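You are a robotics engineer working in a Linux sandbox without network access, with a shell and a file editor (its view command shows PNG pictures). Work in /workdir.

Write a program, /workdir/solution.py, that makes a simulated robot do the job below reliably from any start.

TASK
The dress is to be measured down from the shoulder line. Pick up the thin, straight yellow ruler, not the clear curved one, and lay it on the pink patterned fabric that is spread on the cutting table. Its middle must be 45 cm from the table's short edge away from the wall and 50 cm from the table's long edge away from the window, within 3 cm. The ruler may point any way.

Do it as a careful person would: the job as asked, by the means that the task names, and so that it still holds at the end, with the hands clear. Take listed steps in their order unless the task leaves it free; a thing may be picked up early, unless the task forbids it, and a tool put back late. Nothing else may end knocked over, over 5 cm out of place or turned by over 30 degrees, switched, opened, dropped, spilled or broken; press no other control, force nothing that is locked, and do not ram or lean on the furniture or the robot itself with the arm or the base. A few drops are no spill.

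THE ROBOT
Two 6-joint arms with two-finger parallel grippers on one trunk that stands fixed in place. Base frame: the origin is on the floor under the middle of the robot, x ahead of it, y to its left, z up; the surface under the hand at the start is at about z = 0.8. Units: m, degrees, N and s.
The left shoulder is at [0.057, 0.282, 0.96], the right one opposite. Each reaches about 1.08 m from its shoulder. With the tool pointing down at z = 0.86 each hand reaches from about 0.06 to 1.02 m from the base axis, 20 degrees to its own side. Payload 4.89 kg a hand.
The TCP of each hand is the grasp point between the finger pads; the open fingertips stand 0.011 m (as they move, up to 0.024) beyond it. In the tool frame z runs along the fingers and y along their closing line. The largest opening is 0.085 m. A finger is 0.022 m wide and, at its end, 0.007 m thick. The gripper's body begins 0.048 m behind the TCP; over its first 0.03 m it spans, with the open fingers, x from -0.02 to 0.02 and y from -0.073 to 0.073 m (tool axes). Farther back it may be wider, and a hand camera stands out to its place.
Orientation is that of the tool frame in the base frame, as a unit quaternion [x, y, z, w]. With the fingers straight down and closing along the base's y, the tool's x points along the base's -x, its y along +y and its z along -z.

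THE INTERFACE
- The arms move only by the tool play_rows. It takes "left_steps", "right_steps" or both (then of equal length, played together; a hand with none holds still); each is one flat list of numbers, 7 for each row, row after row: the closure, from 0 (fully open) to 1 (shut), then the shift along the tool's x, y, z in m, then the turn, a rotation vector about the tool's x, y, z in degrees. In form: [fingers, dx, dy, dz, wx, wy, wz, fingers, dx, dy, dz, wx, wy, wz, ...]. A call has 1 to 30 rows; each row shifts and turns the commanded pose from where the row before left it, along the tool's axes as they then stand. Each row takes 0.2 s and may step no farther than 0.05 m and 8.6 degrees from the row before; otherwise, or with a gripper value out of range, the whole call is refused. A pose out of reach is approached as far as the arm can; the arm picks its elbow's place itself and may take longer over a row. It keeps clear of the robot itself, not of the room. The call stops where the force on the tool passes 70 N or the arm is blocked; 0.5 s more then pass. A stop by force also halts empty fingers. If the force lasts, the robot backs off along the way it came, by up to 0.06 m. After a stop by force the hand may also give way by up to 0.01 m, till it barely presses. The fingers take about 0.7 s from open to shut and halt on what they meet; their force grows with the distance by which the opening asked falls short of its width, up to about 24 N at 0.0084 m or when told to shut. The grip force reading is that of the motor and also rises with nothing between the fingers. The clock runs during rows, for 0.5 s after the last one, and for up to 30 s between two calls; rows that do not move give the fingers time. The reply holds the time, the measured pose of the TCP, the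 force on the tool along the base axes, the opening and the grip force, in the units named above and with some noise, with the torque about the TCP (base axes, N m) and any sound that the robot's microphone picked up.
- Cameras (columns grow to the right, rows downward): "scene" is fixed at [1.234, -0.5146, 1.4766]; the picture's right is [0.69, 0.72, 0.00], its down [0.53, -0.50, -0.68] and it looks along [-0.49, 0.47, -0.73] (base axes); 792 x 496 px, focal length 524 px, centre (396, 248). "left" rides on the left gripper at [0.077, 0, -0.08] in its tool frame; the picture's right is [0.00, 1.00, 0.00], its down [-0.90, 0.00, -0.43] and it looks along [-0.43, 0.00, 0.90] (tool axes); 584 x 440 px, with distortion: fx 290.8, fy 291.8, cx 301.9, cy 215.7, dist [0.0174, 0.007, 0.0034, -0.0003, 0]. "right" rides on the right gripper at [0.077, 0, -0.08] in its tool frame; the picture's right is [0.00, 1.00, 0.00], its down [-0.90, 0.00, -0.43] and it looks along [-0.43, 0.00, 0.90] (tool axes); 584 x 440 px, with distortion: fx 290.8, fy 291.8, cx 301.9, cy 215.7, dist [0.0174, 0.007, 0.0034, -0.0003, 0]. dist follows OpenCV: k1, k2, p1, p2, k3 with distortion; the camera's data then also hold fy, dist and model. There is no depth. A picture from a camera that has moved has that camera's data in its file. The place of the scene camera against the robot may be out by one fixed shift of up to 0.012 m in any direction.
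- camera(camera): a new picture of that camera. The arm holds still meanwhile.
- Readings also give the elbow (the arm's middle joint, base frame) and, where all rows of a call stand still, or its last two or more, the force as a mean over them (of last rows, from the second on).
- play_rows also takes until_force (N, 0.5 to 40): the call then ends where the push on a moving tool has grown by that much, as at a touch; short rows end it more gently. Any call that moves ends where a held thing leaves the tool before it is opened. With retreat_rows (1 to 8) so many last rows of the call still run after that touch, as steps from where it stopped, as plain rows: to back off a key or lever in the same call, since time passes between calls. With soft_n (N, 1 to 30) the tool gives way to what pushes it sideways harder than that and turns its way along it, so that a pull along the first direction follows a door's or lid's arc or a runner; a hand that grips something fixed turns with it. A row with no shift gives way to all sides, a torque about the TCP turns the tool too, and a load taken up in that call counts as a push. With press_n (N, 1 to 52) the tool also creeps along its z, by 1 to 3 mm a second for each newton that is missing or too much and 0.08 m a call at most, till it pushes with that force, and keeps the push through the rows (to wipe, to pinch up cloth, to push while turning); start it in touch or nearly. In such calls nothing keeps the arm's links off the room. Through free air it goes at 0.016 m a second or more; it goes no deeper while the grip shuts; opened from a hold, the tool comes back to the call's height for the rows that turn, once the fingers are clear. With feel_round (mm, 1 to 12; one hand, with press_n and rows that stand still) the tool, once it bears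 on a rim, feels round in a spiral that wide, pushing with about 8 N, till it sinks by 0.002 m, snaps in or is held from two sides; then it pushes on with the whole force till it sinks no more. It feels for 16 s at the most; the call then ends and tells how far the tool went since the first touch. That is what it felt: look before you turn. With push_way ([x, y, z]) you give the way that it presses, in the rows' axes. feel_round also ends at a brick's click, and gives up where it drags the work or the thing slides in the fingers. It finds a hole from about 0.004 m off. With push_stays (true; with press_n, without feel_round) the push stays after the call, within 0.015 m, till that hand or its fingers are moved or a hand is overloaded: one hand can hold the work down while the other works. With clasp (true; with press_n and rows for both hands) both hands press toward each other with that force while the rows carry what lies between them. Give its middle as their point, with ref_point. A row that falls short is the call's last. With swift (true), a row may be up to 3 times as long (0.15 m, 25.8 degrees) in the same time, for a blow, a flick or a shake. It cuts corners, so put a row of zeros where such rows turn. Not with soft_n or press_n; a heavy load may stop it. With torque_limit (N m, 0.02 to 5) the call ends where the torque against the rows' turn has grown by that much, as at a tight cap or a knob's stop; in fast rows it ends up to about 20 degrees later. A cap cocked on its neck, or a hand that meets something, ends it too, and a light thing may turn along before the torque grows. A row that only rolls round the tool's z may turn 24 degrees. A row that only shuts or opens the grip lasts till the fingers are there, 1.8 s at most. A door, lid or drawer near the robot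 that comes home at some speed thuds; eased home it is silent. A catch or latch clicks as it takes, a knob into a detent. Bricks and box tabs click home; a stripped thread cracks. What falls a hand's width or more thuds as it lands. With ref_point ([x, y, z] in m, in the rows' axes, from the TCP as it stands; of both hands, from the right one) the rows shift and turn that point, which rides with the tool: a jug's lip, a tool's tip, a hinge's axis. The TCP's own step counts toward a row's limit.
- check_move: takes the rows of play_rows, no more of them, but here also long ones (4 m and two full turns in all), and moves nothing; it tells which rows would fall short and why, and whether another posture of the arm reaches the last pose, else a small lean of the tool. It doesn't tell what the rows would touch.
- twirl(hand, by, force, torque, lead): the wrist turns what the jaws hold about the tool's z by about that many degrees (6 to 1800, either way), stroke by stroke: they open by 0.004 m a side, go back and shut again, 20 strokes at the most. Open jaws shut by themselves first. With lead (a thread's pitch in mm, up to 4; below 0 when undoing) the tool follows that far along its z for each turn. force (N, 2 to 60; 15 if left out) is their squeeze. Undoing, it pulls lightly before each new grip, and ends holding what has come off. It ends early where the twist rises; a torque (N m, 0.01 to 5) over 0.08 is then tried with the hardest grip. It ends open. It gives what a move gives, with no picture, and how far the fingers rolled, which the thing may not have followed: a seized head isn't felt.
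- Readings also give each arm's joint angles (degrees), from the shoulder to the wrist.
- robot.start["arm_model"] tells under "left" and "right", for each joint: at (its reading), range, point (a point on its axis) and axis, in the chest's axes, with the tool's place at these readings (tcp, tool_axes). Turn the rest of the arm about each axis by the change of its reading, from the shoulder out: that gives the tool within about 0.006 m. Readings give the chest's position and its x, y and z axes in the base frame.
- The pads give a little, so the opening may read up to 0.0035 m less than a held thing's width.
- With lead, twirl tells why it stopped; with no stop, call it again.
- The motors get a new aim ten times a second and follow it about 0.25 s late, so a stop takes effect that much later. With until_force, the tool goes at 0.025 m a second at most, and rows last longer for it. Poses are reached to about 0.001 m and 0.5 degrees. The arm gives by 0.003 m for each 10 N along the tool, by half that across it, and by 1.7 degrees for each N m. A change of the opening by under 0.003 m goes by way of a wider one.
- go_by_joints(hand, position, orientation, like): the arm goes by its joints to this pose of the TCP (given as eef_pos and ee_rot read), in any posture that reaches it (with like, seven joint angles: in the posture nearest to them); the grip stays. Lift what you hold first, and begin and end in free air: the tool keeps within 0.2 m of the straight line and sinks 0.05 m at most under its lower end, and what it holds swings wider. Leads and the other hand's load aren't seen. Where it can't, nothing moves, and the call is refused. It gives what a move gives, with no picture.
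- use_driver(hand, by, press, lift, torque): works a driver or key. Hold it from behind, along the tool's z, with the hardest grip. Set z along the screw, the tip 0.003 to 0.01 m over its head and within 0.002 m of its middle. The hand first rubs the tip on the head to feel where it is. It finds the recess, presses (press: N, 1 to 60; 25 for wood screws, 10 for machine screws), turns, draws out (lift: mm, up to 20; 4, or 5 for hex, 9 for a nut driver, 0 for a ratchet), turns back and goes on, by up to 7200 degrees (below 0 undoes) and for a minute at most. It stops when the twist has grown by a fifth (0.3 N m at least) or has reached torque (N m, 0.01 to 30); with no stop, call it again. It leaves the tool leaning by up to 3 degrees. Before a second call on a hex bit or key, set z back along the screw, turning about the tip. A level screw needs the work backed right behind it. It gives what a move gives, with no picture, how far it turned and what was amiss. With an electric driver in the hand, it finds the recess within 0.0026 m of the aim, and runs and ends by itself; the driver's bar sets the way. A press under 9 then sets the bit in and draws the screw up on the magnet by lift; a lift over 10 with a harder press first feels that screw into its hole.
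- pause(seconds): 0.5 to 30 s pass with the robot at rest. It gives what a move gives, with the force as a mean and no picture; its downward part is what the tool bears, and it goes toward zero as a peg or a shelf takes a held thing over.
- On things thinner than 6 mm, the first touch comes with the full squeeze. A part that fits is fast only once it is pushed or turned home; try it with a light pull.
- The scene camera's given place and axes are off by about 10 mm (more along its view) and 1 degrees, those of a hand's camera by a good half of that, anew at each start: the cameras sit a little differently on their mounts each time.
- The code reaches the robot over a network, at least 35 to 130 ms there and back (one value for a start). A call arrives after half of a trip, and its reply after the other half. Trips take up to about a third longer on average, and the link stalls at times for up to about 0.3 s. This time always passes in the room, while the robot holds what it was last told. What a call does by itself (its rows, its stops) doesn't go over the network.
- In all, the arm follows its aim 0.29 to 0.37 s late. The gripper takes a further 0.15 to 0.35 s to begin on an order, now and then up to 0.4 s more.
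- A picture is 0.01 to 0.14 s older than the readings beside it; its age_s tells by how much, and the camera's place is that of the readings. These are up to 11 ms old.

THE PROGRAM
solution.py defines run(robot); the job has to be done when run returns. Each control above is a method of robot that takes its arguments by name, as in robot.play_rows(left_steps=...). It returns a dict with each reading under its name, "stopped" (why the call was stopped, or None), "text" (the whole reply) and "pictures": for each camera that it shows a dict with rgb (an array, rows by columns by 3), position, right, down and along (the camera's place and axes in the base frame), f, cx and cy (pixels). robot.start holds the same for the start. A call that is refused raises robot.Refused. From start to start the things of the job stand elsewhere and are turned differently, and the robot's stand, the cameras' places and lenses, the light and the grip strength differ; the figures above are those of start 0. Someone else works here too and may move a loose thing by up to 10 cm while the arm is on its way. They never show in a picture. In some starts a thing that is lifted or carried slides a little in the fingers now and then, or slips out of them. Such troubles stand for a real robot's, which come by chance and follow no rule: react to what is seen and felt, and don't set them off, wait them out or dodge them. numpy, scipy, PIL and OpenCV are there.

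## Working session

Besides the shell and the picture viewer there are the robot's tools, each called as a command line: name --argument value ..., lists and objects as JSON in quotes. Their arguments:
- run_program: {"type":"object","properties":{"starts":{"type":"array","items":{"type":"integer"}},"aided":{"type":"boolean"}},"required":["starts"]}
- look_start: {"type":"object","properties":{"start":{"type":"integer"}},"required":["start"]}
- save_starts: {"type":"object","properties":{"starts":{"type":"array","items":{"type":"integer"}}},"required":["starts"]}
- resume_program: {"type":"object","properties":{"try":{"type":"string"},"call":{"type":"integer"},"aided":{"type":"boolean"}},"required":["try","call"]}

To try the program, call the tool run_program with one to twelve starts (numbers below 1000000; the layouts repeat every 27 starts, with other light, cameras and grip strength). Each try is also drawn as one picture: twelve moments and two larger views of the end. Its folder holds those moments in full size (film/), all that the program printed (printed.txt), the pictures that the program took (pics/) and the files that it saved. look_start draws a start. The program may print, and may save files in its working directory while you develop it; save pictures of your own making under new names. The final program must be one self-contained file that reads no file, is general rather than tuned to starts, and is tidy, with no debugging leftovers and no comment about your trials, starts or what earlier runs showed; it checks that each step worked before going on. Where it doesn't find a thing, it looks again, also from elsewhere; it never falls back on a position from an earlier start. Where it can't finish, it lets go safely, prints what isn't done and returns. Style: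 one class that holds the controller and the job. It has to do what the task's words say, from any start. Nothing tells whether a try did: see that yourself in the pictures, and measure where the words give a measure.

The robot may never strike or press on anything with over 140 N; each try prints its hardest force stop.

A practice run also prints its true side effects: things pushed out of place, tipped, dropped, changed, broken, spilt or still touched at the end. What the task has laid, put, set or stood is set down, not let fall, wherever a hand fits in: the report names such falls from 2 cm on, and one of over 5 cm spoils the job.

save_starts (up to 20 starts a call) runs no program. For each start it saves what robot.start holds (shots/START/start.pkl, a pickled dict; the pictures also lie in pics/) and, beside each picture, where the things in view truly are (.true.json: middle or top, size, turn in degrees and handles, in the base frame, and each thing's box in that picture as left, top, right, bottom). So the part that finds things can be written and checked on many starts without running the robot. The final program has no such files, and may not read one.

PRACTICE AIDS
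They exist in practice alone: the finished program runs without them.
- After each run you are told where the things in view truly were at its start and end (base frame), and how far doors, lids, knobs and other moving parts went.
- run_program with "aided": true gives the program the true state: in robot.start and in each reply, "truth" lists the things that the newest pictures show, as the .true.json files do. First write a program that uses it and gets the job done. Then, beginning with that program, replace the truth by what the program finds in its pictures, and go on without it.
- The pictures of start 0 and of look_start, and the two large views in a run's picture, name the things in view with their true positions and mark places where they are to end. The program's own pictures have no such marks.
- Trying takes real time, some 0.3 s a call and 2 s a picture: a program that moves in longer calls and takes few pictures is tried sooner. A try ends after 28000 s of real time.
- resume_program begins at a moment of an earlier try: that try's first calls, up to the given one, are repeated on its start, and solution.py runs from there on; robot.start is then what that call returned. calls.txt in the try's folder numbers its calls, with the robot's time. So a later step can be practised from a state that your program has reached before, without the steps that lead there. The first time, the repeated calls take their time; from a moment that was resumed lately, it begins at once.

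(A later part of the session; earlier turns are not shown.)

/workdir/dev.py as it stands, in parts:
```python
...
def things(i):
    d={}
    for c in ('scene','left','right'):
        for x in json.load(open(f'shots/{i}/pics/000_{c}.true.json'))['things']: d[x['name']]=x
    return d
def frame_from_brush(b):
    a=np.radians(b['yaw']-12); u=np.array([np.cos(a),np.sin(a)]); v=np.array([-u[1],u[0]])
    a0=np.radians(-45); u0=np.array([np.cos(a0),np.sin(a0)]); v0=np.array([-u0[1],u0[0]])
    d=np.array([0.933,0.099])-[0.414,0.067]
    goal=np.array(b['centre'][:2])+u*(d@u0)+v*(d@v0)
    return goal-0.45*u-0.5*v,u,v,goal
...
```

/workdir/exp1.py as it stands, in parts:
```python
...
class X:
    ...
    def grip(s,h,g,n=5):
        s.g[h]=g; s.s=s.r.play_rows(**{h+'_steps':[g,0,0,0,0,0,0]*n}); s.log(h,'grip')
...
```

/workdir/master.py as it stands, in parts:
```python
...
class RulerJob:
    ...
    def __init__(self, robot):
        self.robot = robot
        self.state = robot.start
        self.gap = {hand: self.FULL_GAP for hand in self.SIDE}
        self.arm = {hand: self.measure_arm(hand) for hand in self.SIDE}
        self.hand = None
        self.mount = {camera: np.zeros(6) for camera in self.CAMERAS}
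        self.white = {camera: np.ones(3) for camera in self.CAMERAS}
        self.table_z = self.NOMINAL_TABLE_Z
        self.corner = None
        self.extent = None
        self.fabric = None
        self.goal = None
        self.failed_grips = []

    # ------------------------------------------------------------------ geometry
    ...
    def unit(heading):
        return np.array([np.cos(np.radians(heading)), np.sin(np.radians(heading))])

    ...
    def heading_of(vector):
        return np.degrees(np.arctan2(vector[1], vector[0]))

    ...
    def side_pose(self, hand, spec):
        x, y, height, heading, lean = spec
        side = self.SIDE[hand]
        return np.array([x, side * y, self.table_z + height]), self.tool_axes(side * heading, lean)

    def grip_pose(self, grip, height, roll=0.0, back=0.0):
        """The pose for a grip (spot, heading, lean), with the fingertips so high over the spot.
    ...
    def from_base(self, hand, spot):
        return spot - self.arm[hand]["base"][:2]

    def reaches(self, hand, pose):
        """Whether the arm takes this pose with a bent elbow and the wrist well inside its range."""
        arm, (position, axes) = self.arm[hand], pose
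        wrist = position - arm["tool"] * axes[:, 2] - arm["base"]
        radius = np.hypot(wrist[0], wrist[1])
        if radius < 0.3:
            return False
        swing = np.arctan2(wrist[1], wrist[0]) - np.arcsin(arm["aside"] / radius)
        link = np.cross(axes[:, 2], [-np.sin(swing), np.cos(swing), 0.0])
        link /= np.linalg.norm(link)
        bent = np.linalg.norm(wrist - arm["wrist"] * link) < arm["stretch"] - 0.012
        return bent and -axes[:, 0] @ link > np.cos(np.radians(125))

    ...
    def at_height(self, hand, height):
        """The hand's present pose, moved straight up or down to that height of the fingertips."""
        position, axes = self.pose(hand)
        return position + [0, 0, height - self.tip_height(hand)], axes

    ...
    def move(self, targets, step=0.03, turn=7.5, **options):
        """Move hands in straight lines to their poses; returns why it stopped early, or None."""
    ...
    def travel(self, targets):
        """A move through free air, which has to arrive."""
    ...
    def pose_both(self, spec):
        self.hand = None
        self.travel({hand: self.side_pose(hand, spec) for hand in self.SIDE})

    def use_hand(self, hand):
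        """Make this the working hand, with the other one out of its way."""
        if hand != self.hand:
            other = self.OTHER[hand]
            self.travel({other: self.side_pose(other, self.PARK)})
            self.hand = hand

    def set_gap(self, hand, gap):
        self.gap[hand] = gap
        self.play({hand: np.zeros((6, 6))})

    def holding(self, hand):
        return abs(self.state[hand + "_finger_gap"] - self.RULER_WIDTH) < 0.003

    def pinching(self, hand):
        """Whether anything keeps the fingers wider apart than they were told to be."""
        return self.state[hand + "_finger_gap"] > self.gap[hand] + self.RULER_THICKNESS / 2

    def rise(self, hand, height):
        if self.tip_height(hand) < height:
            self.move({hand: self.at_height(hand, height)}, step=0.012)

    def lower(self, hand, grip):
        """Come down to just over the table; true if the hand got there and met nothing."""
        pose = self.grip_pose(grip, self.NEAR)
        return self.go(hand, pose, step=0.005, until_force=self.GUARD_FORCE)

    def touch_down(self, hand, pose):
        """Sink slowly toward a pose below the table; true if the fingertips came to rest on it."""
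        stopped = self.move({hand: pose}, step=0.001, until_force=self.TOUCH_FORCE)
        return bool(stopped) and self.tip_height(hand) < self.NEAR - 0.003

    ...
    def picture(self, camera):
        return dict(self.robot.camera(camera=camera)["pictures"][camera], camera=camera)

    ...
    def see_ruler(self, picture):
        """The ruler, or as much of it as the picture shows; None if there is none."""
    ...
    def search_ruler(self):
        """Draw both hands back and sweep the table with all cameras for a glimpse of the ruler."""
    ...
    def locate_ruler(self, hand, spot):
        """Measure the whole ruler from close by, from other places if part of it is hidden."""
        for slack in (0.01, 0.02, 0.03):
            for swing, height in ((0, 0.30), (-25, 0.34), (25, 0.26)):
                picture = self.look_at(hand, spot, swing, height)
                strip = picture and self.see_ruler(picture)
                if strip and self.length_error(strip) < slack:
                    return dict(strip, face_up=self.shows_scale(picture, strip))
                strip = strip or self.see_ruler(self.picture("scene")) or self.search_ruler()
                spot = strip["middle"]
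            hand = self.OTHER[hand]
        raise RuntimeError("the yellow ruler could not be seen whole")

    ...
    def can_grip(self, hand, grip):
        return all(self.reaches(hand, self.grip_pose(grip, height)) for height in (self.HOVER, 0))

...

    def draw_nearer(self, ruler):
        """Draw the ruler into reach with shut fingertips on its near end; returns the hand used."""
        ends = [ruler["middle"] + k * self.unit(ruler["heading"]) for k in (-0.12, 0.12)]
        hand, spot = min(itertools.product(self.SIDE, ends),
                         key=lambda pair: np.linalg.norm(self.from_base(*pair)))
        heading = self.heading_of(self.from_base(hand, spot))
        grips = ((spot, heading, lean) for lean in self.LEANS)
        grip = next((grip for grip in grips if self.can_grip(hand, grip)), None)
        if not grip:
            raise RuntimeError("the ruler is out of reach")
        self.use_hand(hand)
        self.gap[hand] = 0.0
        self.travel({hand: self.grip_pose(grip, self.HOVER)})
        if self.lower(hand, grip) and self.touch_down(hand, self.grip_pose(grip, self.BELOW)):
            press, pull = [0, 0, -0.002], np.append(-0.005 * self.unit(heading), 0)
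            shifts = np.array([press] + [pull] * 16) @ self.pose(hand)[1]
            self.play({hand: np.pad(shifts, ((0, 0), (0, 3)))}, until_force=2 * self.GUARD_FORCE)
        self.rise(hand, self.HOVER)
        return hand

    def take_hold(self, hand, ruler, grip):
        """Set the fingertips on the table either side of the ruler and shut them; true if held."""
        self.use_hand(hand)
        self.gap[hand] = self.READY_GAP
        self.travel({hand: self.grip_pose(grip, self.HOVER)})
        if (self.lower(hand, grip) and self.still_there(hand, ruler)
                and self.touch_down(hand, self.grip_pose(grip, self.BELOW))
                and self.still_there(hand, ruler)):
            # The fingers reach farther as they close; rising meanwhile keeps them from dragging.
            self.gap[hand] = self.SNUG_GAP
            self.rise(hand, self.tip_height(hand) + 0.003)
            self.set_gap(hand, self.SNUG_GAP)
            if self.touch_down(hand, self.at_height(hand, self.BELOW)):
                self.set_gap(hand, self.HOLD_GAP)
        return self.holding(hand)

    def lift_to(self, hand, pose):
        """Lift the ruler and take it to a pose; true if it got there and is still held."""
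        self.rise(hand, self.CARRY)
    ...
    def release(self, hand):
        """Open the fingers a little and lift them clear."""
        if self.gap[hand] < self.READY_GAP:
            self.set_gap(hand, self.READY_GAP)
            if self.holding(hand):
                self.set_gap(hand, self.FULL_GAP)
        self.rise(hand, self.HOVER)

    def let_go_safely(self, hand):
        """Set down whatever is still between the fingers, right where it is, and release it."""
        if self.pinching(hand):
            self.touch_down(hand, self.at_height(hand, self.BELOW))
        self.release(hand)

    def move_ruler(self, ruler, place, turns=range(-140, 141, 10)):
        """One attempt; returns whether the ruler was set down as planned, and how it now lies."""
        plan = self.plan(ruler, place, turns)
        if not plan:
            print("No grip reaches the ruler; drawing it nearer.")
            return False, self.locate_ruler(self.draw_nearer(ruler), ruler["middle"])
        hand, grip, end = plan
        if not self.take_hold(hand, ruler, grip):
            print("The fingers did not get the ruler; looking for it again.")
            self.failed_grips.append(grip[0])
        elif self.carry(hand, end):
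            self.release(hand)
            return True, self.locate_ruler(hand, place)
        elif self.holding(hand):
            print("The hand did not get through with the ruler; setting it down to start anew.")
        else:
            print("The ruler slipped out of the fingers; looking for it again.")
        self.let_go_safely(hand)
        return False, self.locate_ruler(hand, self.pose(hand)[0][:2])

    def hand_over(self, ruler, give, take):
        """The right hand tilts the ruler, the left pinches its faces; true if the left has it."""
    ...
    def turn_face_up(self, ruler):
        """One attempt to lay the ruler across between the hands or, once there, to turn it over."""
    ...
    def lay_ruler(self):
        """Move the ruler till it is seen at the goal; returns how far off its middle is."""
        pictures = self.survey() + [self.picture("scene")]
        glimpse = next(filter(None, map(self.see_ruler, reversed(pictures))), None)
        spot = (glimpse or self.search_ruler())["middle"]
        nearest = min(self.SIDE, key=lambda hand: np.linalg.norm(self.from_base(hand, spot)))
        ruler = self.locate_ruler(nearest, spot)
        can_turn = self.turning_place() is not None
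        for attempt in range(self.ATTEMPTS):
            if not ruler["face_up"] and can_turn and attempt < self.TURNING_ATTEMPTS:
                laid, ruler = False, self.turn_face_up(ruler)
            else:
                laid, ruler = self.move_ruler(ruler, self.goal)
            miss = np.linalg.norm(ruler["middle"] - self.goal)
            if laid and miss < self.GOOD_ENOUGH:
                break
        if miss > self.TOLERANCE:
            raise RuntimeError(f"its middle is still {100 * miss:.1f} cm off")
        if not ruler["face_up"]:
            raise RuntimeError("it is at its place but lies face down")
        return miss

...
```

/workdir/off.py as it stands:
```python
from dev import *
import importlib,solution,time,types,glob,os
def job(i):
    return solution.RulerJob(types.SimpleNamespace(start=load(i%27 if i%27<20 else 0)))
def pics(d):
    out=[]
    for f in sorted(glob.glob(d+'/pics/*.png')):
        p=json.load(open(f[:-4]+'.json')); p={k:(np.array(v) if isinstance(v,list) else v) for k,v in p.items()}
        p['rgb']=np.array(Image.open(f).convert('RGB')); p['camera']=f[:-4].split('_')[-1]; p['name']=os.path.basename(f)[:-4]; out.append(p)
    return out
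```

```bash
cd /workdir; head -30 runs/012_start17/printed.txt; n=$(grep -n "0.817" runs/012_start17/log.txt | grep truth | head -1 | cut -d: -f1); sed -n $((n-16)),$((n+12))p runs/012_start17/log.txt | cut -c1-200; echo; awk '$1>400 && $1<466' runs/012_start16/log.txt | cut -c1-200
```

```text
    23.3 [ 0.848 -0.049] 90 True [([0.849, -0.049, 0.801], 0)]
The ruler lies face down; taking it to where both hands can turn it over.
The ruler slipped out of the fingers; looking for it again.
    49.2 [ 0.825 -0.05 ] 90 True [([0.826, -0.049, 0.801], 0)]
The ruler lies face down; taking it to where both hands can turn it over.
    82.1 [ 0.678 -0.049] 90 True [([0.679, -0.05, 0.801], 0)]
Turning the ruler over.
    91.5 [0.611 0.008] 90 True [([0.612, 0.007, 0.801], 0)]
The ruler lies face down; taking it to where both hands can turn it over.
    123.7 [ 0.679 -0.05 ] 90 True [([0.68, -0.051, 0.801], 0)]
Turning the ruler over.
    147.8 [ 0.679 -0.051] 90 True [([0.679, -0.052, 0.801], 0)]
Turning the ruler over.
    197.8 [ 0.661 -0.053] 90 True [([0.662, -0.053, 0.801], 0)]
Turning the ruler over.
    227.6 [ 0.66  -0.053] 90 True [([0.661, -0.053, 0.801], 0)]
Turning the ruler over.
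    282.3 [ 0.664 -0.054] 91 False [([0.664, -0.053, 0.801], 180)]
The ruler slipped out of the fingers; looking for it again.
    315.2 [0.897 0.011] 57 False [([0.897, 0.01, 0.803], 180)]
SET UP
    324.1 [0.896 0.009] 56 False [([0.897, 0.01, 0.803], 180)]
The ruler lies face down; taking it to where both hands can turn it over.
    364.0 [ 0.68  -0.047] 90 False []
Turning the ruler over.
    418.5 [ 0.69  -0.052] 90 True [([0.681, -0.05, 0.817], 90)]
The fingers did not get the ruler; looking for it again.
    432.8 [ 0.691 -0.053] 90 True [([0.681, -0.05, 0.817], 90)]
The fingers did not get the ruler; looking for it again.
    450.0 [ 0.69  -0.052] 90 True [([0.681, -0.05, 0.817], 90)]
377.3 right 6 [0.6806, -0.0819, 0.8256] tip 0.8010 roll -0.3 F [0.5, -0.6, -0.4] gap 0.0391 0.1 elb 91.1  
378.7 right 18 [0.6807, -0.0818, 0.8246] tip 0.8000 roll -0.2 F [-0.6, 0.6, 1.0] gap 0.0391 0.3 elb 91.1 stopped in row 4 (right hand): the force on the tool changed by as much as  
381.1 right 6 [0.6806, -0.0818, 0.8254] tip 0.8008 roll -0.2 F [-0.4, 0.4, 2.3] gap 0.0339 14.3 elb 91.0  
382.4 right 3 [0.6797, -0.0811, 0.8597] tip 0.8351 roll -0.2 F [0.5, 0.6, 0.2] gap 0.0339 13.6 elb 89.8  
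385.3 right 11 [0.6968, -0.0829, 0.8549] tip 0.8360 roll 36.8 F [-0.3, 0.2, -0.4] gap 0.0339 13.9 elb 45.2  
389.4 left 17 [0.6023, 0.0023, 0.9008] tip 0.8863 roll 43.9 F [-0.5, 0.1, -0.9] gap 0.0275 0.0 elb 111.3  
393.2 left 16 [0.6591, 0.0023, 0.8529] tip 0.8384 roll 43.9 F [-0.6, 0.3, -0.5] gap 0.0275 0.0 elb 104.2  
395.5 left 6 [0.6593, 0.0024, 0.8532] tip 0.8387 roll 44.0 F [0.8, 0.0, 1.3] gap 0.0029 19.1 elb 104.2  
397.7 right 6 [0.6965, -0.0827, 0.8549] tip 0.8360 roll 36.7 F [-0.5, -0.5, 0.5] gap 0.0546 0.0 elb 45.4  
398.9 right 3 [0.6965, -0.0827, 0.8876] tip 0.8687 roll 36.7 F [-0.3, 1.7, -0.7] gap 0.0546 0.1 elb 43.0  
402.8 right 16 [0.4832, -0.4203, 1.1173] tip 1.0948 roll -0.1 F [-0.4, -0.7, -0.5] gap 0.0546 0.1 elb 104.6  
403.6 right 1 [0.4806, -0.4194, 1.1185] tip 1.0960 roll -0.2 F [-0.3, -0.5, 0.9] gap 0.0546 0.1 elb 104.7  
408.1 left 18 [0.6881, 0.0028, 0.8572] tip 0.8359 roll -18.5 F [0.0, 0.6, 1.4] gap 0.0 19.7 elb 53.1 stopped in row 18 (left hand): the held thing left the tool; the commanded  
410.9 left 6 [0.6882, 0.0029, 0.8574] tip 0.8361 roll -18.5 F [0.6, 0.4, -0.3] gap 0.0846 0.0 elb 53.0  
412.1 left 3 [0.6883, 0.0029, 0.8898] tip 0.8685 roll -18.5 F [-0.2, 0.2, 0.5] gap 0.0846 0.1 elb 50.6  
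414.4 left 8 [0.5832, 0.0262, 1.0975] tip 1.0734 roll -0.0 F [0.3, -0.1, -0.3] gap 0.0846 0.0 elb 82.4  
414.4 truth [([0.681, -0.05, 0.817], -90.0, 90)]
414.4 see left None
414.4 truth [([0.681, -0.05, 0.817], -90.0, 90)]
414.4 see scene [ 0.673  -0.0467] 89.7 0.308
416.1 left 4 [0.6092, 0.0743, 1.1378] tip 1.1137 roll 0.0 F [-0.2, -0.2, -0.4] gap 0.0846 0.1 elb 76.6  
416.1 truth [([0.681, -0.05, 0.817], -90.0, 90)]
416.1 see left None
416.1 truth [([0.681, -0.05, 0.817], -90.0, 90)]
416.1 see scene [ 0.673  -0.0466] 89.7 0.307
418.5 left 7 [0.5703, -0.0242, 1.0585] tip 1.0344 roll -0.1 F [0.6, 0.5, -0.2] gap 0.0846 0.1 elb 82.0  
418.5 truth [([0.681, -0.05, 0.817], -90.0, 90)]
418.5 see left [ 0.6901 -0.0518] 89.8 0.319
418.5 PLAN left pick 270 put 320 lean 20 off 0.030

400.1 right 6 [0.6844, -0.0886, 0.8254] tip 0.8008 roll -0.0 F [-0.1, -0.3, 3.4] gap 0.0336 16.4 elb 90.6  
401.4 right 3 [0.6835, -0.0879, 0.8601] tip 0.8355 roll -0.0 F [0.7, 0.4, 0.3] gap 0.0336 16.0 elb 89.5  
404.3 right 11 [0.7011, -0.0907, 0.8525] tip 0.8337 roll 36.7 F [0.2, -0.5, -0.5] gap 0.0336 16.3 elb 44.2  
408.6 left 17 [0.6081, -0.0068, 0.9007] tip 0.8862 roll 43.8 F [-0.6, 0.4, -0.3] gap 0.0285 0.1 elb 109.1  
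412.5 left 15 [0.6611, -0.0059, 0.8515] tip 0.8371 roll 43.9 F [-0.1, -1.1, 0.4] gap 0.0285 0.2 elb 102.8  
415.0 left 6 [0.6614, -0.006, 0.8514] tip 0.8370 roll 44.0 F [1.7, 0.2, 1.8] gap 0.0032 23.0 elb 102.7  
417.3 right 6 [0.7014, -0.0906, 0.8529] tip 0.8340 roll 36.6 F [-0.4, 0.0, -0.2] gap 0.054 0.0 elb 44.0  
418.6 right 3 [0.7017, -0.0902, 0.8864] tip 0.8675 roll 36.6 F [-0.4, 0.1, 0.1] gap 0.054 0.1 elb 41.3  
422.6 right 16 [0.4807, -0.4225, 1.1172] tip 1.0948 roll 0.2 F [-0.4, 0.1, -0.1] gap 0.054 0.2 elb 104.7  
423.5 right 1 [0.4808, -0.4196, 1.1171] tip 1.0946 roll -0.3 F [-0.7, -1.1, 0.7] gap 0.054 0.1 elb 105.0  
425.4 left 18 [0.6713, -0.0059, 0.8528] tip 0.8335 roll 29.1 F [1.0, -0.4, 0.1] gap 0.0001 19.6 elb 95.6 stopped in row 7 (left hand): the held thing left the tool; the commanded p 
428.3 left 6 [0.6711, -0.0061, 0.8526] tip 0.8333 roll 29.2 F [-0.1, -0.4, 0.7] gap 0.0853 0.1 elb 95.7  
429.6 left 3 [0.6713, -0.0061, 0.8846] tip 0.8653 roll 29.2 F [-0.7, -0.1, -0.1] gap 0.0853 0.0 elb 94.9  
431.9 left 8 [0.5872, 0.0192, 1.0972] tip 1.0731 roll 0.4 F [-0.2, -0.8, -0.7] gap 0.0853 0.0 elb 81.2  
431.9 truth [([0.693, -0.055, 0.801], -90.0, 180)]
431.9 see left [ 0.6941 -0.0545] 90.5 0.312
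435.7 left 14 [0.4774, 0.4191, 1.1187] tip 1.0962 roll -0.2 F [0.0, 0.9, -0.7] gap 0.0853 0.1 elb 105.0  
439.6 right 16 [0.6942, -0.0906, 0.8929] tip 0.8683 roll 0.0 F [0.5, 0.6, 0.1] gap 0.054 0.0 elb 86.1  
442.7 right 12 [0.6953, -0.0887, 0.836] tip 0.8114 roll -0.1 F [0.2, -0.1, 1.6] gap 0.054 0.1 elb 88.3  
442.7 truth [([0.693, -0.055, 0.801], -90.0, 180)]
442.7 THERE True
446.7 right 30 [0.6952, -0.0892, 0.8223] tip 0.7977 roll -0.0 F [-0.4, 0.1, 0.5] gap 0.054 0.2 elb 88.8 stopped in row 17 (right hand): the force on the tool changed by as much as 
446.7 truth [([0.693, -0.055, 0.801], -90.0, 180)]
446.7 THERE True
448.4 right 1 [0.6951, -0.0888, 0.825] tip 0.8004 roll -0.1 F [1.2, 0.2, 0.0] gap 0.0389 0.1 elb 88.8  
450.3 right 6 [0.6951, -0.0888, 0.825] tip 0.8004 roll -0.1 F [0.1, 0.7, 0.3] gap 0.0389 0.1 elb 88.8  
451.7 right 19 [0.6947, -0.0891, 0.8245] tip 0.7999 roll -0.0 F [0.6, 0.1, -0.2] gap 0.0389 0.1 elb 88.9 stopped in row 4 (right hand): the force on the tool changed by as much as  
454.0 right 6 [0.6947, -0.0893, 0.8252] tip 0.8006 roll -0.0 F [-1.0, -0.7, 2.4] gap 0.0338 16.3 elb 89.0  
455.4 right 3 [0.6938, -0.0893, 0.8591] tip 0.8345 roll 0.1 F [0.3, 0.7, 0.4] gap 0.0338 16.4 elb 87.9  
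458.1 right 10 [0.7111, -0.0894, 0.8549] tip 0.8360 roll 36.5 F [0.2, 0.3, 0.0] gap 0.0272 0.1 elb 40.2  
458.9 right 10 [0.7116, -0.0903, 0.8537] tip 0.8347 roll 36.3 F [0.2, -0.1, -0.7] gap 0.0272 0.1 elb 40.9 stopped in row 2 (right hand): the held thing left the tool; the commanded  
461.3 right 6 [0.7111, -0.0895, 0.8547] tip 0.8357 roll 36.3 F [0.2, -0.8, 0.6] gap 0.0544 0.0 elb 40.7  
462.6 right 3 [0.7114, -0.0894, 0.8848] tip 0.8658 roll 36.3 F [-0.5, 0.7, -0.4] gap 0.0544 0.1 elb 38.3  
465.3 right 10 [0.5899, -0.1151, 1.0994] tip 1.0753 roll 0.3 F [-0.1, 0.6, 0.5] gap 0.085 0.1 elb 89.6  
465.3 truth [([0.687, -0.058, 0.801], -85.0, 180)]
465.3 see right [ 0.687  -0.0569] 95.1 0.309
```

View /workdir/runs/012_start17/film.png

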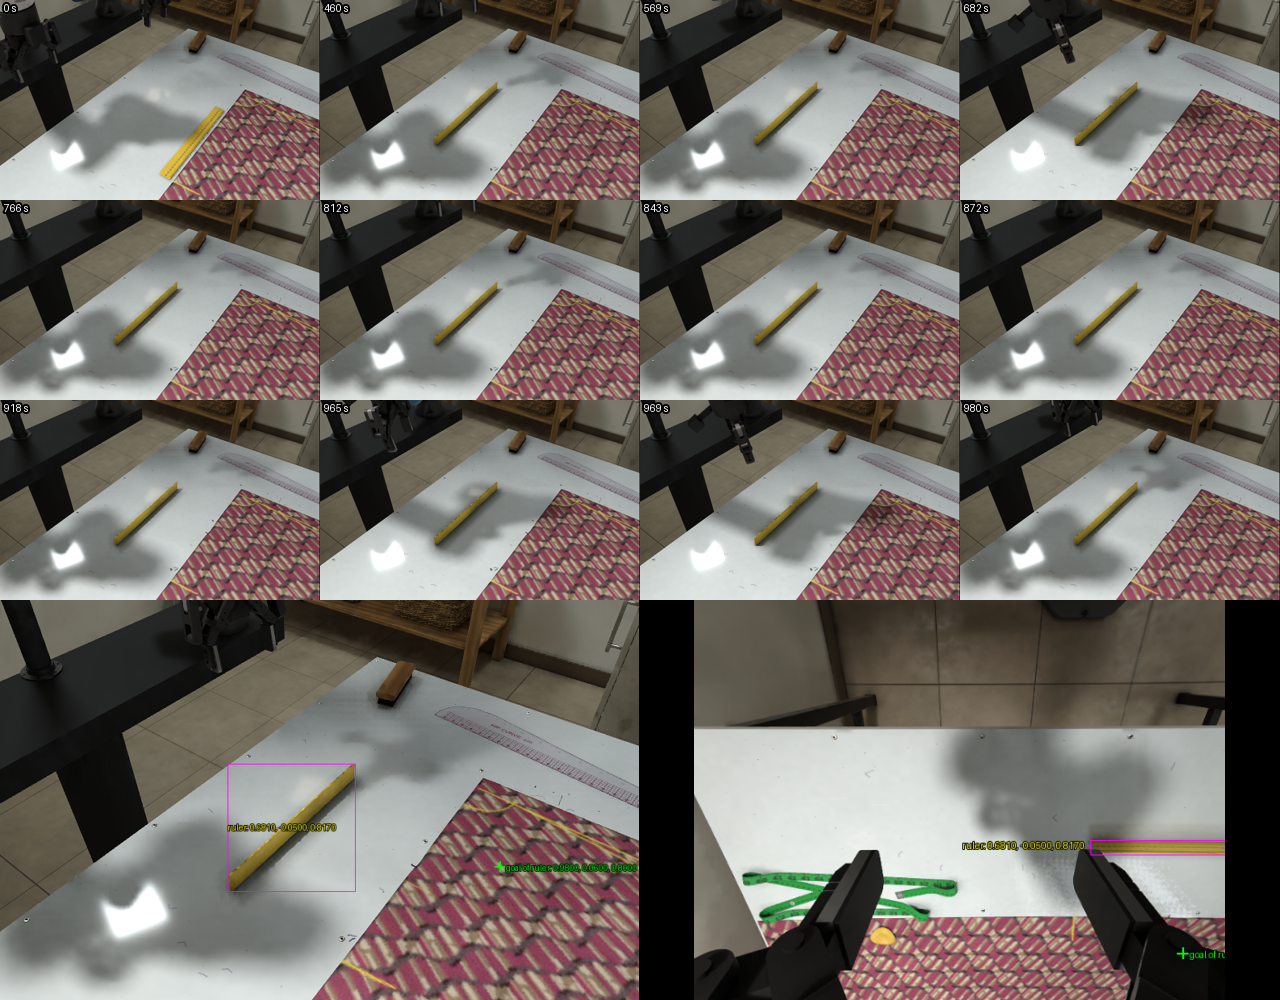

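```bash
cd /workdir; python3 - <<'E'
s=open('master.py').read()
def rep(a,b):
    global s
    assert s.count(a)==1,(s.count(a),a)
    s=s.replace(a,b)
rep('''        self.failed_grips = []
''','''        self.handled = False
        self.failed_grips = []
''')
rep('''    def reaches(self, hand, pose):''','''    def nearest_hand(self, spot):
        return min(self.SIDE, key=lambda hand: np.linalg.norm(self.from_base(hand, spot)))

    def reaches(self, hand, pose):''')
rep('''            hand = self.OTHER[hand]
        raise''','''            hand = self.brush_over(strip) if self.handled else self.OTHER[hand]
        raise''')
a=s.index('    def draw_nearer'); b=s.index('        if self.lower(hand, grip) and self.touch_down(hand, self.grip_pose(grip, self.BELOW)):\n            press')
s=s[:a]+'''    def point_at(self, spots):
        """Hold shut fingertips over the first spot; returns the hand and its grip for each spot."""
        hand = self.nearest_hand(spots[0])
        heading = self.heading_of(self.from_base(hand, spots[0]))
        for lean in self.LEANS:
            grips = [(spot, heading, lean) for spot in spots]
            if all(self.can_grip(hand, grip) for grip in grips):
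                self.use_hand(hand)
                self.gap[hand] = 0.0
                self.travel({hand: self.grip_pose(grips[0], self.HOVER)})
                return hand, grips
        raise RuntimeError("the ruler is out of reach")

    def brush_over(self, ruler):
        """Tip the ruler flat, should it stand on its edge, with a low pass; returns the hand."""
        spots = [ruler["middle"] + k * self.unit(ruler["heading"] + 90) for k in (-0.055, 0.055)]
        hand, (first, last) = self.point_at(sorted(spots, key=np.linalg.norm))
        if self.lower(hand, first):
            self.lower(hand, last)
        self.rise(hand, self.HOVER)
        return hand

    def draw_nearer(self, ruler):
        """Draw the ruler into reach with shut fingertips on its near end; returns the hand."""
        ends = [ruler["middle"] + k * self.unit(ruler["heading"]) for k in (-0.12, 0.12)]
        spot = min(ends, key=lambda p: np.linalg.norm(self.from_base(self.nearest_hand(p), p)))
        hand, (grip,) = self.point_at([spot])
'''+s[b:]
rep("np.append(-0.005 * self.unit(heading), 0)","np.append(-0.005 * self.unit(grip[1]), 0)")
rep('''                self.set_gap(hand, self.HOLD_GAP)
        return self.holding(hand)
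''','''                self.set_gap(hand, self.HOLD_GAP)
                self.handled = True
        self.failed_grips = [] if self.holding(hand) else self.failed_grips + [grip[0]]
        return self.holding(hand)
''')
rep('''            self.failed_grips.append(grip[0])
''','')
rep('''        nearest = min(self.SIDE, key=lambda hand: np.linalg.norm(self.from_base(hand, spot)))
        ruler = self.locate_ruler(nearest, spot)
''','''        ruler = self.locate_ruler(self.nearest_hand(spot), spot)
''')
rep('''        for attempt in range(self.ATTEMPTS):
''','''        for attempt in range(self.ATTEMPTS):
            if self.handled and len(self.failed_grips) > 1:
                ruler = self.locate_ruler(self.brush_over(ruler), ruler["middle"])
''')
rep('''            hand = self.brush_over(strip) if self.handled else self.OTHER[hand]
''','''            if self.handled:
                self.brush_over(strip)
            hand = self.OTHER[hand]
''')
open('master.py','w').write(s)
E
awk 'length>100' master.py
cat > exp9.py <<'E'


class T(Logged):
    stand = None
    def locate_ruler(self, *a):
        if self.stand == "done": return None
        r = super().locate_ruler(*a)
        print("   ", self.state["time"], r["middle"].round(3), "%.0f" % r["heading"], r["face_up"], [(x["centre"], x["tilt"]) for x in self.state["truth"] if x["name"] == "ruler"])
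        return r
    def brush_over(self, r):
        print("BRUSH", self.state["time"]); return super().brush_over(r)
    def turn_over(j, ruler, give, take):
        if not j.stand: return super().turn_over(ruler, give, take)
        if not j.hand_over(ruler, give, take): return j.let_go_safely("right")
        j.release("right"); j.move({"right": j.side_pose("right", j.PARK)}); j.hand = "left"
        j.move({"left": j.grip_pose(j.stand, 0.05, 0)}, step=0.015, turn=4.0)
        if j.pinching("left"): j.touch_down("left", j.at_height("left", 0.0))
        if j.pinching("left"): j.stand = "done"
        j.set_gap("left", j.FULL_GAP); j.rise("left", j.HOVER)
    def survey(j):
        super().survey(); rng = np.random.default_rng()
        ruler = j.locate_ruler("right", (j.see_ruler(j.picture("scene")) or j.search_ruler())["middle"])
        while True:
            j.stand = (ruler["middle"] + rng.random() * (j.goal - ruler["middle"]) - [0.03, 0], rng.uniform(-110, 20), 0)
            if j.can_grip("left", j.stand): break
        for k in range(16):
            ruler = j.turn_face_up(ruler)
            if j.stand == "done": break
        j.stand = None
        print("SET UP", [(x["centre"], x["yaw"], x["tilt"]) for x in j.state["truth"] if x["name"] == "ruler"]); j.pose_both(j.PARK)
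        return []

def run(robot):
    T(robot).run()
E
cat master.py harness.py exp9.py > solution.py
```

```text
(no output)
```

run_program --starts '[34,10,0,2,14,4]' --aided true

```text
start 34: the program ran to its end; ended at 263 s after 157 calls; force stops 0; side effects: none; picture: runs/013_start34/film.png
truly, at the start (base frame, m): ruler middle [0.757, 0.078, 0.801], turned -45.0 degrees; curved ruler middle [0.643, 0.326, 0.801], turned -52.0 degrees; clothes brush middle [0.378, 0.103, 0.816], turned -33.0 degrees
truly, at the end (base frame, m): ruler middle [0.897, 0.134, 0.803], turned -50.0 degrees; cutting table top [1.143, 0.037, 0.8], turned -45.0 degrees; curved ruler middle [0.643, 0.326, 0.801], turned -52.0 degrees
    24.2 [0.758 0.079] 135 True [([0.757, 0.078, 0.801], 0)]
The ruler lies face down; taking it to where both hands can turn it over.
    59.2 [ 0.681 -0.05 ] 90 True [([0.68, -0.05, 0.801], 0)]
Turning the ruler over.
    68.9 [0.672 0.009] 90 True [([0.671, 0.008, 0.801], 0)]
The ruler lies face down; taking it to where both hands can turn it over.
    101.4 [ 0.681 -0.05 ] 90 True [([0.68, -0.05, 0.801], 0)]
Turning the ruler over.
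SET UP [([0.805, 0.05, 0.817], -44.0, 90)]
BRUSH 201.5
    224.1 [0.828 0.066] 130 True [([0.825, 0.065, 0.802], 2)]
    263.1 [0.898 0.135] 130 True [([0.897, 0.134, 0.803], 0)]
Done: the ruler lies on the fabric, 0.2 cm from its place.

start 10: the simulator could not run this start; take another

start 0: the simulator could not run this start; take another

start 2: the program ran to its end; ended at 345 s after 170 calls; force stops 0; side effects: ruler was let fall 5 cm into its place; picture: runs/013_start2/film.png
truly, at the start (base frame, m): ruler middle [0.897, -0.099, 0.801], turned -45.0 degrees; cutting table top [1.143, 0.037, 0.8], turned -45.0 degrees; curved ruler middle [0.636, 0.319, 0.801], turned -52.0 degrees; clothes brush middle [0.378, 0.103, 0.816], turned -33.0 degrees
truly, at the end (base frame, m): ruler middle [0.898, 0.133, 0.803], turned -30.0 degrees; cutting table top [1.143, 0.037, 0.8], turned -45.0 degrees; curved ruler middle [0.636, 0.319, 0.801], turned -52.0 degrees
    24.2 [ 0.896 -0.099] 135 True [([0.897, -0.099, 0.801], 0)]
The ruler lies face down; taking it to where both hands can turn it over.
The ruler slipped out of the fingers; looking for it again.
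    53.7 [ 0.822 -0.08 ] 119 True [([0.822, -0.08, 0.801], 0)]
The ruler lies face down; taking it to where both hands can turn it over.
The ruler slipped out of the fingers; looking for it again.
    83.9 [ 0.759 -0.067] 106 True [([0.76, -0.067, 0.801], 0)]
The ruler lies face down; taking it to where both hands can turn it over.
The ruler slipped out of the fingers; looking for it again.
    111.5 [ 0.758 -0.067] 106 True [([0.758, -0.067, 0.801], 0)]
The ruler lies face down; taking it to where both hands can turn it over.
The ruler slipped out of the fingers; looking for it again.
    141.1 [ 0.703 -0.053] 95 True [([0.704, -0.053, 0.801], 0)]
The ruler lies face down; taking it to where both hands can turn it over.
    175.1 [ 0.68 -0.05] 90 True [([0.681, -0.051, 0.801], 0)]
Turning the ruler over.
SET UP [([0.921, 0.09, 0.818], -31.0, 90)]
BRUSH 246.4
    268.2 [0.932 0.108] 150 False [([0.931, 0.107, 0.803], 180)]
The ruler lies face down; taking it to where both hands can turn it over.
The ruler slipped out of the fingers; looking for it again.
    309.9 [0.92  0.087] 150 True [([0.92, 0.087, 0.803], 0)]
    344.9 [0.897 0.134] 150 True [([0.898, 0.133, 0.803], 0)]
Done: the ruler lies on the fabric, 0.2 cm from its place.

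start 14: the simulator could not run this start; take another

start 4: the simulator could not run this start; take another
```

```bash
cd /workdir; ls runs | grep 013; ls runs/013_start10 runs/013_start0 2>&1 | head; df -h /workdir | tail -1; du -sh runs; awk '($1>195 && $1<232) || ($1>246 && $1<312)' runs/013_start2/log.txt | cut -c1-200
```

```text
013_start0
013_start10
013_start14
013_start2
013_start34
013_start4
runs/013_start0:
log.txt
pics
printed.txt
solution.py

runs/013_start10:
log.txt
pics
printed.txt
/dev/vda        252G  2.5G   79G   4% /
1.1G	runs
197.7 right 10 [0.6965, -0.0852, 0.856] tip 0.8371 roll 36.5 F [-0.5, -0.3, -1.1] gap 0.0341 13.6 elb 45.6  
202.1 left 17 [0.6017, -0.0017, 0.9029] tip 0.8884 roll 43.9 F [-0.1, 0.7, 0.2] gap 0.0276 0.0 elb 110.7  
206.1 left 16 [0.6608, -0.0011, 0.8543] tip 0.8398 roll 43.8 F [-0.9, -0.2, -0.2] gap 0.0276 0.1 elb 103.4  
208.6 left 6 [0.6607, -0.0009, 0.8542] tip 0.8397 roll 43.9 F [-0.2, -0.3, -0.4] gap 0.0028 18.0 elb 103.6  
211.2 right 6 [0.6965, -0.0853, 0.856] tip 0.8371 roll 36.6 F [0.4, -0.3, 0.0] gap 0.0544 0.1 elb 45.6  
212.6 right 3 [0.6961, -0.0847, 0.8884] tip 0.8695 roll 36.5 F [-0.3, -0.1, 0.0] gap 0.0544 0.1 elb 43.2  
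216.6 right 16 [0.4814, -0.4216, 1.1201] tip 1.0976 roll 0.5 F [-0.1, -0.4, -0.2] gap 0.0544 0.0 elb 104.3  
221.3 left 20 [0.8787, 0.1155, 0.8725] tip 0.8500 roll 0.1 F [0.8, 0.0, -0.5] gap 0.0028 17.8 elb 35.4  
227.9 left 30 [0.879, 0.1154, 0.8461] tip 0.8236 roll 0.1 F [-0.5, 1.1, 1.0] gap 0.0028 18.3 elb 37.2 stopped in row 30 (left hand): the force on the tool changed by as much as  
230.9 left 6 [0.8789, 0.1153, 0.8456] tip 0.8231 roll 0.0 F [-0.3, -1.0, 1.2] gap 0.0851 0.1 elb 37.4  
246.4 left 7 [0.8183, 0.0982, 1.0586] tip 1.0346 roll -0.1 F [-0.1, -0.4, 0.1] gap 0.0851 0.1 elb 46.9  
246.4 truth [([0.921, 0.09, 0.818], -31.0, 90)]
246.4 see left None
246.4 truth [([0.921, 0.09, 0.818], -31.0, 90)]
246.4 see scene [0.9234 0.1073] 149.7 0.312
248.9 left 7 [0.8995, 0.0584, 0.8935] tip 0.8689 roll 0.0 F [0.0, -0.3, 0.7] gap 0.0 18.2 elb 44.1  
251.9 left 11 [0.9004, 0.0585, 0.8407] tip 0.8161 roll 0.0 F [0.1, 0.4, -0.3] gap 0.0 18.5 elb 46.8  
257.1 left 22 [0.9572, 0.1517, 0.8395] tip 0.8149 roll -0.0 F [0.5, 1.2, -0.9] gap 0.0 18.9 elb 38.2  
258.9 left 5 [0.9561, 0.1513, 0.8935] tip 0.8689 roll 0.0 F [0.5, 1.3, -0.4] gap 0.0 18.5 elb 35.1  
263.7 left 20 [0.4799, 0.4185, 1.1204] tip 1.0979 roll 0.2 F [0.4, 0.3, 0.1] gap 0.0 18.4 elb 104.6  
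268.2 right 19 [0.7932, 0.0267, 1.095] tip 1.0705 roll -0.1 F [0.9, -0.3, -0.2] gap 0.0851 0.1 elb 38.7  
268.2 truth [([0.931, 0.107, 0.803], -31.0, 180)]
268.2 see right [0.9319 0.1079] 149.7 0.308
268.2 PLAN left pick 330 put 270 lean 15 off 0.000
273.0 right 19 [0.4806, -0.4193, 1.1207] tip 1.0982 roll 0.1 F [-0.4, 0.5, 0.2] gap 0.0851 0.0 elb 104.4  
277.8 left 20 [0.9358, 0.1054, 0.8946] tip 0.8700 roll -0.1 F [0.1, 0.4, -0.3] gap 0.0544 0.0 elb 36.5  
281.0 left 12 [0.9364, 0.1061, 0.8385] tip 0.8139 roll -0.3 F [0.2, 1.2, -0.1] gap 0.0544 0.1 elb 40.5  
281.0 truth [([0.931, 0.107, 0.803], -31.0, 180)]
281.0 THERE True
285.6 left 30 [0.9356, 0.1064, 0.8239] tip 0.7993 roll 0.1 F [0.2, -0.3, 0.7] gap 0.0544 0.3 elb 41.6 stopped in row 19 (left hand): the force on the tool changed by as much as  
285.6 truth [([0.931, 0.107, 0.803], -31.0, 180)]
285.6 THERE True
287.4 left 1 [0.9355, 0.1065, 0.8267] tip 0.8021 roll 0.1 F [0.2, -0.8, 0.0] gap 0.0388 0.0 elb 41.5  
289.3 left 6 [0.9355, 0.1065, 0.8267] tip 0.8021 roll 0.1 F [0.1, 0.8, -0.1] gap 0.0388 0.1 elb 41.5  
290.9 left 18 [0.9355, 0.1064, 0.8263] tip 0.8017 roll 0.2 F [-0.3, 0.1, 0.6] gap 0.0388 0.7 elb 41.5 stopped in row 5 (left hand): the force on the tool changed by as much as w 
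293.3 left 6 [0.9355, 0.1068, 0.8268] tip 0.8022 roll 0.3 F [-0.2, 0.5, 2.1] gap 0.0339 17.2 elb 41.6  
295.7 left 3 [0.9358, 0.1059, 0.861] tip 0.8364 roll 0.2 F [0.1, 0.1, 0.6] gap 0.0312 0.0 elb 39.5 stopped in row 3 (left hand): the held thing left the tool; the commanded p 
300.7 left 21 [0.6801, -0.0553, 0.8605] tip 0.8359 roll 0.4 F [-0.3, 0.1, -0.2] gap 0.0277 0.0 elb 76.0  
303.1 left 6 [0.68, -0.0554, 0.8605] tip 0.8359 roll 0.4 F [-0.1, 0.0, 0.3] gap 0.0534 0.2 elb 75.9  
304.5 left 3 [0.68, -0.0556, 0.895] tip 0.8704 roll 0.4 F [0.5, -0.4, 0.0] gap 0.0534 0.1 elb 74.3  
306.9 left 8 [0.5854, 0.0186, 1.0989] tip 1.0749 roll -0.0 F [-0.2, 0.2, 0.0] gap 0.0851 0.0 elb 80.9  
306.9 truth [([0.92, 0.087, 0.803], -30.0, 0)]
306.9 see left [0.8834 0.1083] 149.9 0.226
309.9 left 10 [0.7873, 0.2078, 1.1405] tip 1.1164 roll -0.1 F [-0.2, -0.2, -0.2] gap 0.0851 0.1 elb 52.5  
309.9 truth [([0.92, 0.087, 0.803], -30.0, 0)]
309.9 see left [0.9197 0.087 ] 149.9 0.310
309.9 PLAN left pick 330 put 330 lean 15 off 0.000
```

View /workdir/runs/013_start2/film.png

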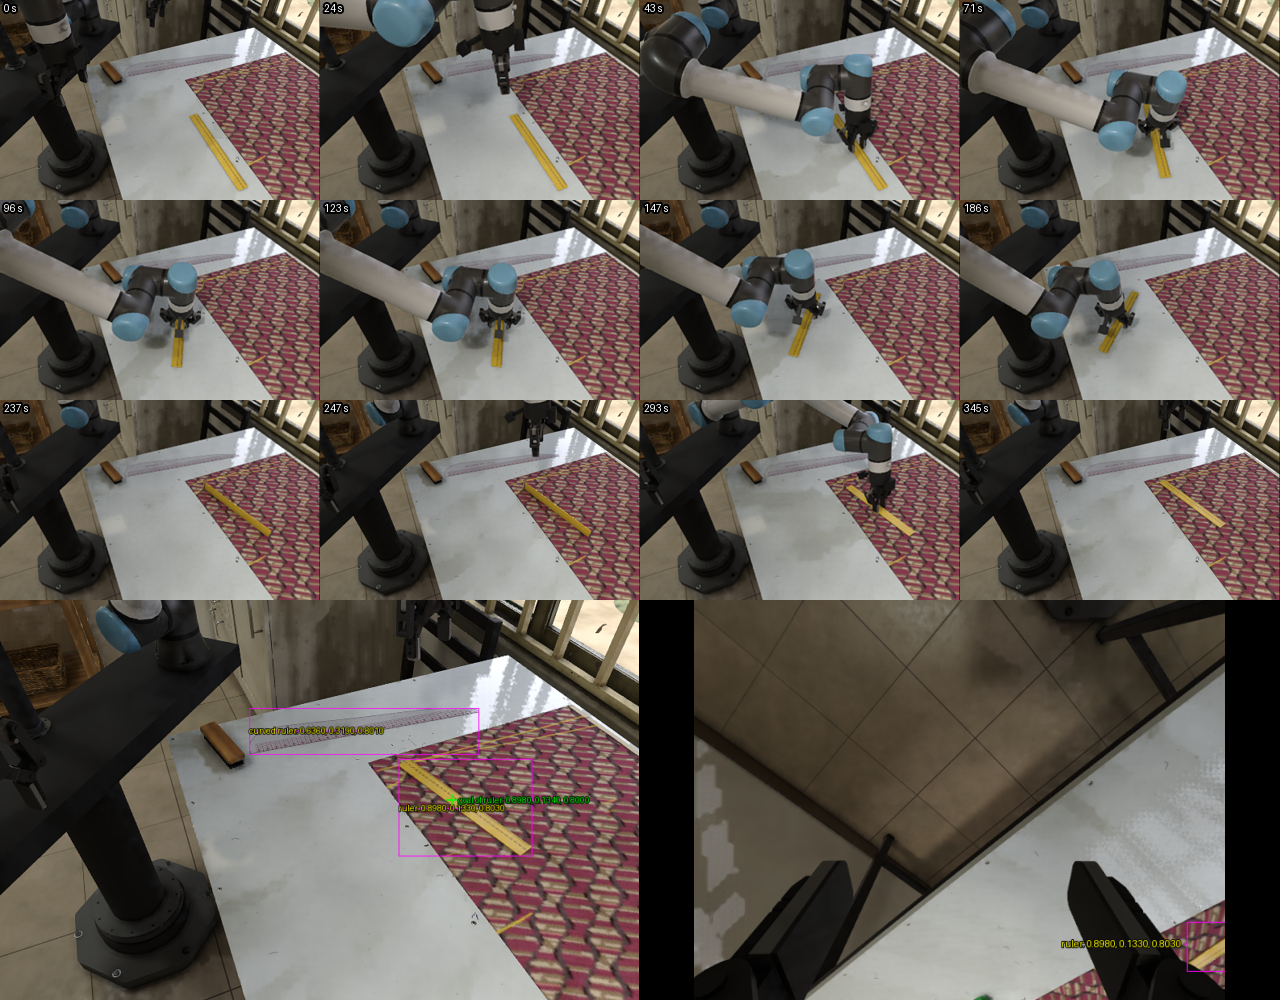

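```bash
cd /workdir; for s in 10 0 14 4; do echo "== $s"; cat runs/013_start$s/printed.txt; tail -3 runs/013_start$s/log.txt | cut -c1-150; ls -l --time-style=full-iso runs/013_start$s/log.txt; done; ps aux --sort=-%cpu | head -5 | cut -c1-160
cp master.py solution.py; timeout 120 python3 - <<'E'
from off import *
rng=np.random.default_rng(0)
for i in (34,2,10,0,14,4):
    j=job(i); th=things(i%27); g=frame_from_brush(th['clothes brush'])[3]; r=np.array(th['ruler']['centre'][:2])
    print(i, sum(j.can_grip('left',(r+rng.random()*(g-r)-[0.03,0],rng.uniform(-110,20),0)) for _ in range(3000)),'of 3000 set-up places reachable')
E
grep -n "while" master.py
```

```text
== 10
    24.3 [0.884 0.016] 135 True [([0.885, 0.015, 0.801], 0)]
24.3 right 12 [0.7703, -0.0388, 1.0987] tip 1.0746 roll 0.2 F [-0.3, -0.4, 0.2] gap 0.0852 0.1 elb 48.1  
24.3 truth [([0.885, 0.015, 0.801], -45.0, 0)]
24.3 see right [0.8845 0.0159] 134.8 0.308
-rw-r--r-- 1 agent agent 943 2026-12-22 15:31:15.181738147 +0000 runs/013_start10/log.txt
== 0
    22.9 [ 0.954 -0.197] 135 True [([0.953, -0.197, 0.801], 0)]
22.9 right 10 [0.8322, -0.2258, 1.0967] tip 1.0727 roll -0.2 F [-1.1, -0.4, 0.9] gap 0.0851 0.1 elb 51.0  
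22.9 truth [([0.953, -0.197, 0.801], -45.0, 0)]
22.9 see right [ 0.9544 -0.1971] 135.2 0.312
-rw-r--r-- 1 agent agent 959 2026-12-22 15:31:24.673737720 +0000 runs/013_start0/log.txt
== 14
    25.2 [ 0.894 -0.194] 135 True [([0.895, -0.194, 0.801], 0)]
25.2 right 11 [0.7525, -0.204, 1.0977] tip 1.0736 roll 0.2 F [0.3, -0.4, -0.2] gap 0.085 0.1 elb 68.5  
25.2 truth [([0.895, -0.194, 0.801], -45.0, 0)]
25.2 see right [ 0.8944 -0.1938] 135.2 0.311
-rw-r--r-- 1 agent agent 959 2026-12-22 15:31:14.541738175 +0000 runs/013_start14/log.txt
== 4
    23.4 [ 0.912 -0.065] 135 True [([0.913, -0.064, 0.801], 0)]
23.4 right 11 [0.8387, -0.1335, 1.1017] tip 1.0776 roll -0.2 F [-0.1, 0.4, 0.0] gap 0.0853 0.1 elb 39.8  
23.4 truth [([0.913, -0.064, 0.801], -45.0, 0)]
23.4 see right [ 0.9121 -0.0647] 135.0 0.312
-rw-r--r-- 1 agent agent 956 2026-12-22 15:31:28.937737529 +0000 runs/013_start4/log.txt
USER       PID %CPU %MEM    VSZ   RSS TTY      STAT START   TIME COMMAND
root       433  0.6  0.0      0     0 ?        I    12:44   3:52 [kdamond.0]
root         1  0.3  0.3  66372 13724 ?        S<Ll 12:44   2:14 /process_api --firecracker-init --addr 0.0.0.0:2024 --max-ws-buffer-size 32768 --block-local-co
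root      2910  0.0  0.0      0     0 ?        I    15:36   0:01 [kworker/0:2-mm_percpu_wq]
34 3000 of 3000 set-up places reachable
2 744 of 3000 set-up places reachable
10 0 of 3000 set-up places reachable
0 0 of 3000 set-up places reachable
14 0 of 3000 set-up places reachable
4 0 of 3000 set-up places reachable
706:            # The fingers reach farther as they close; rising meanwhile keeps them from dragging.
```

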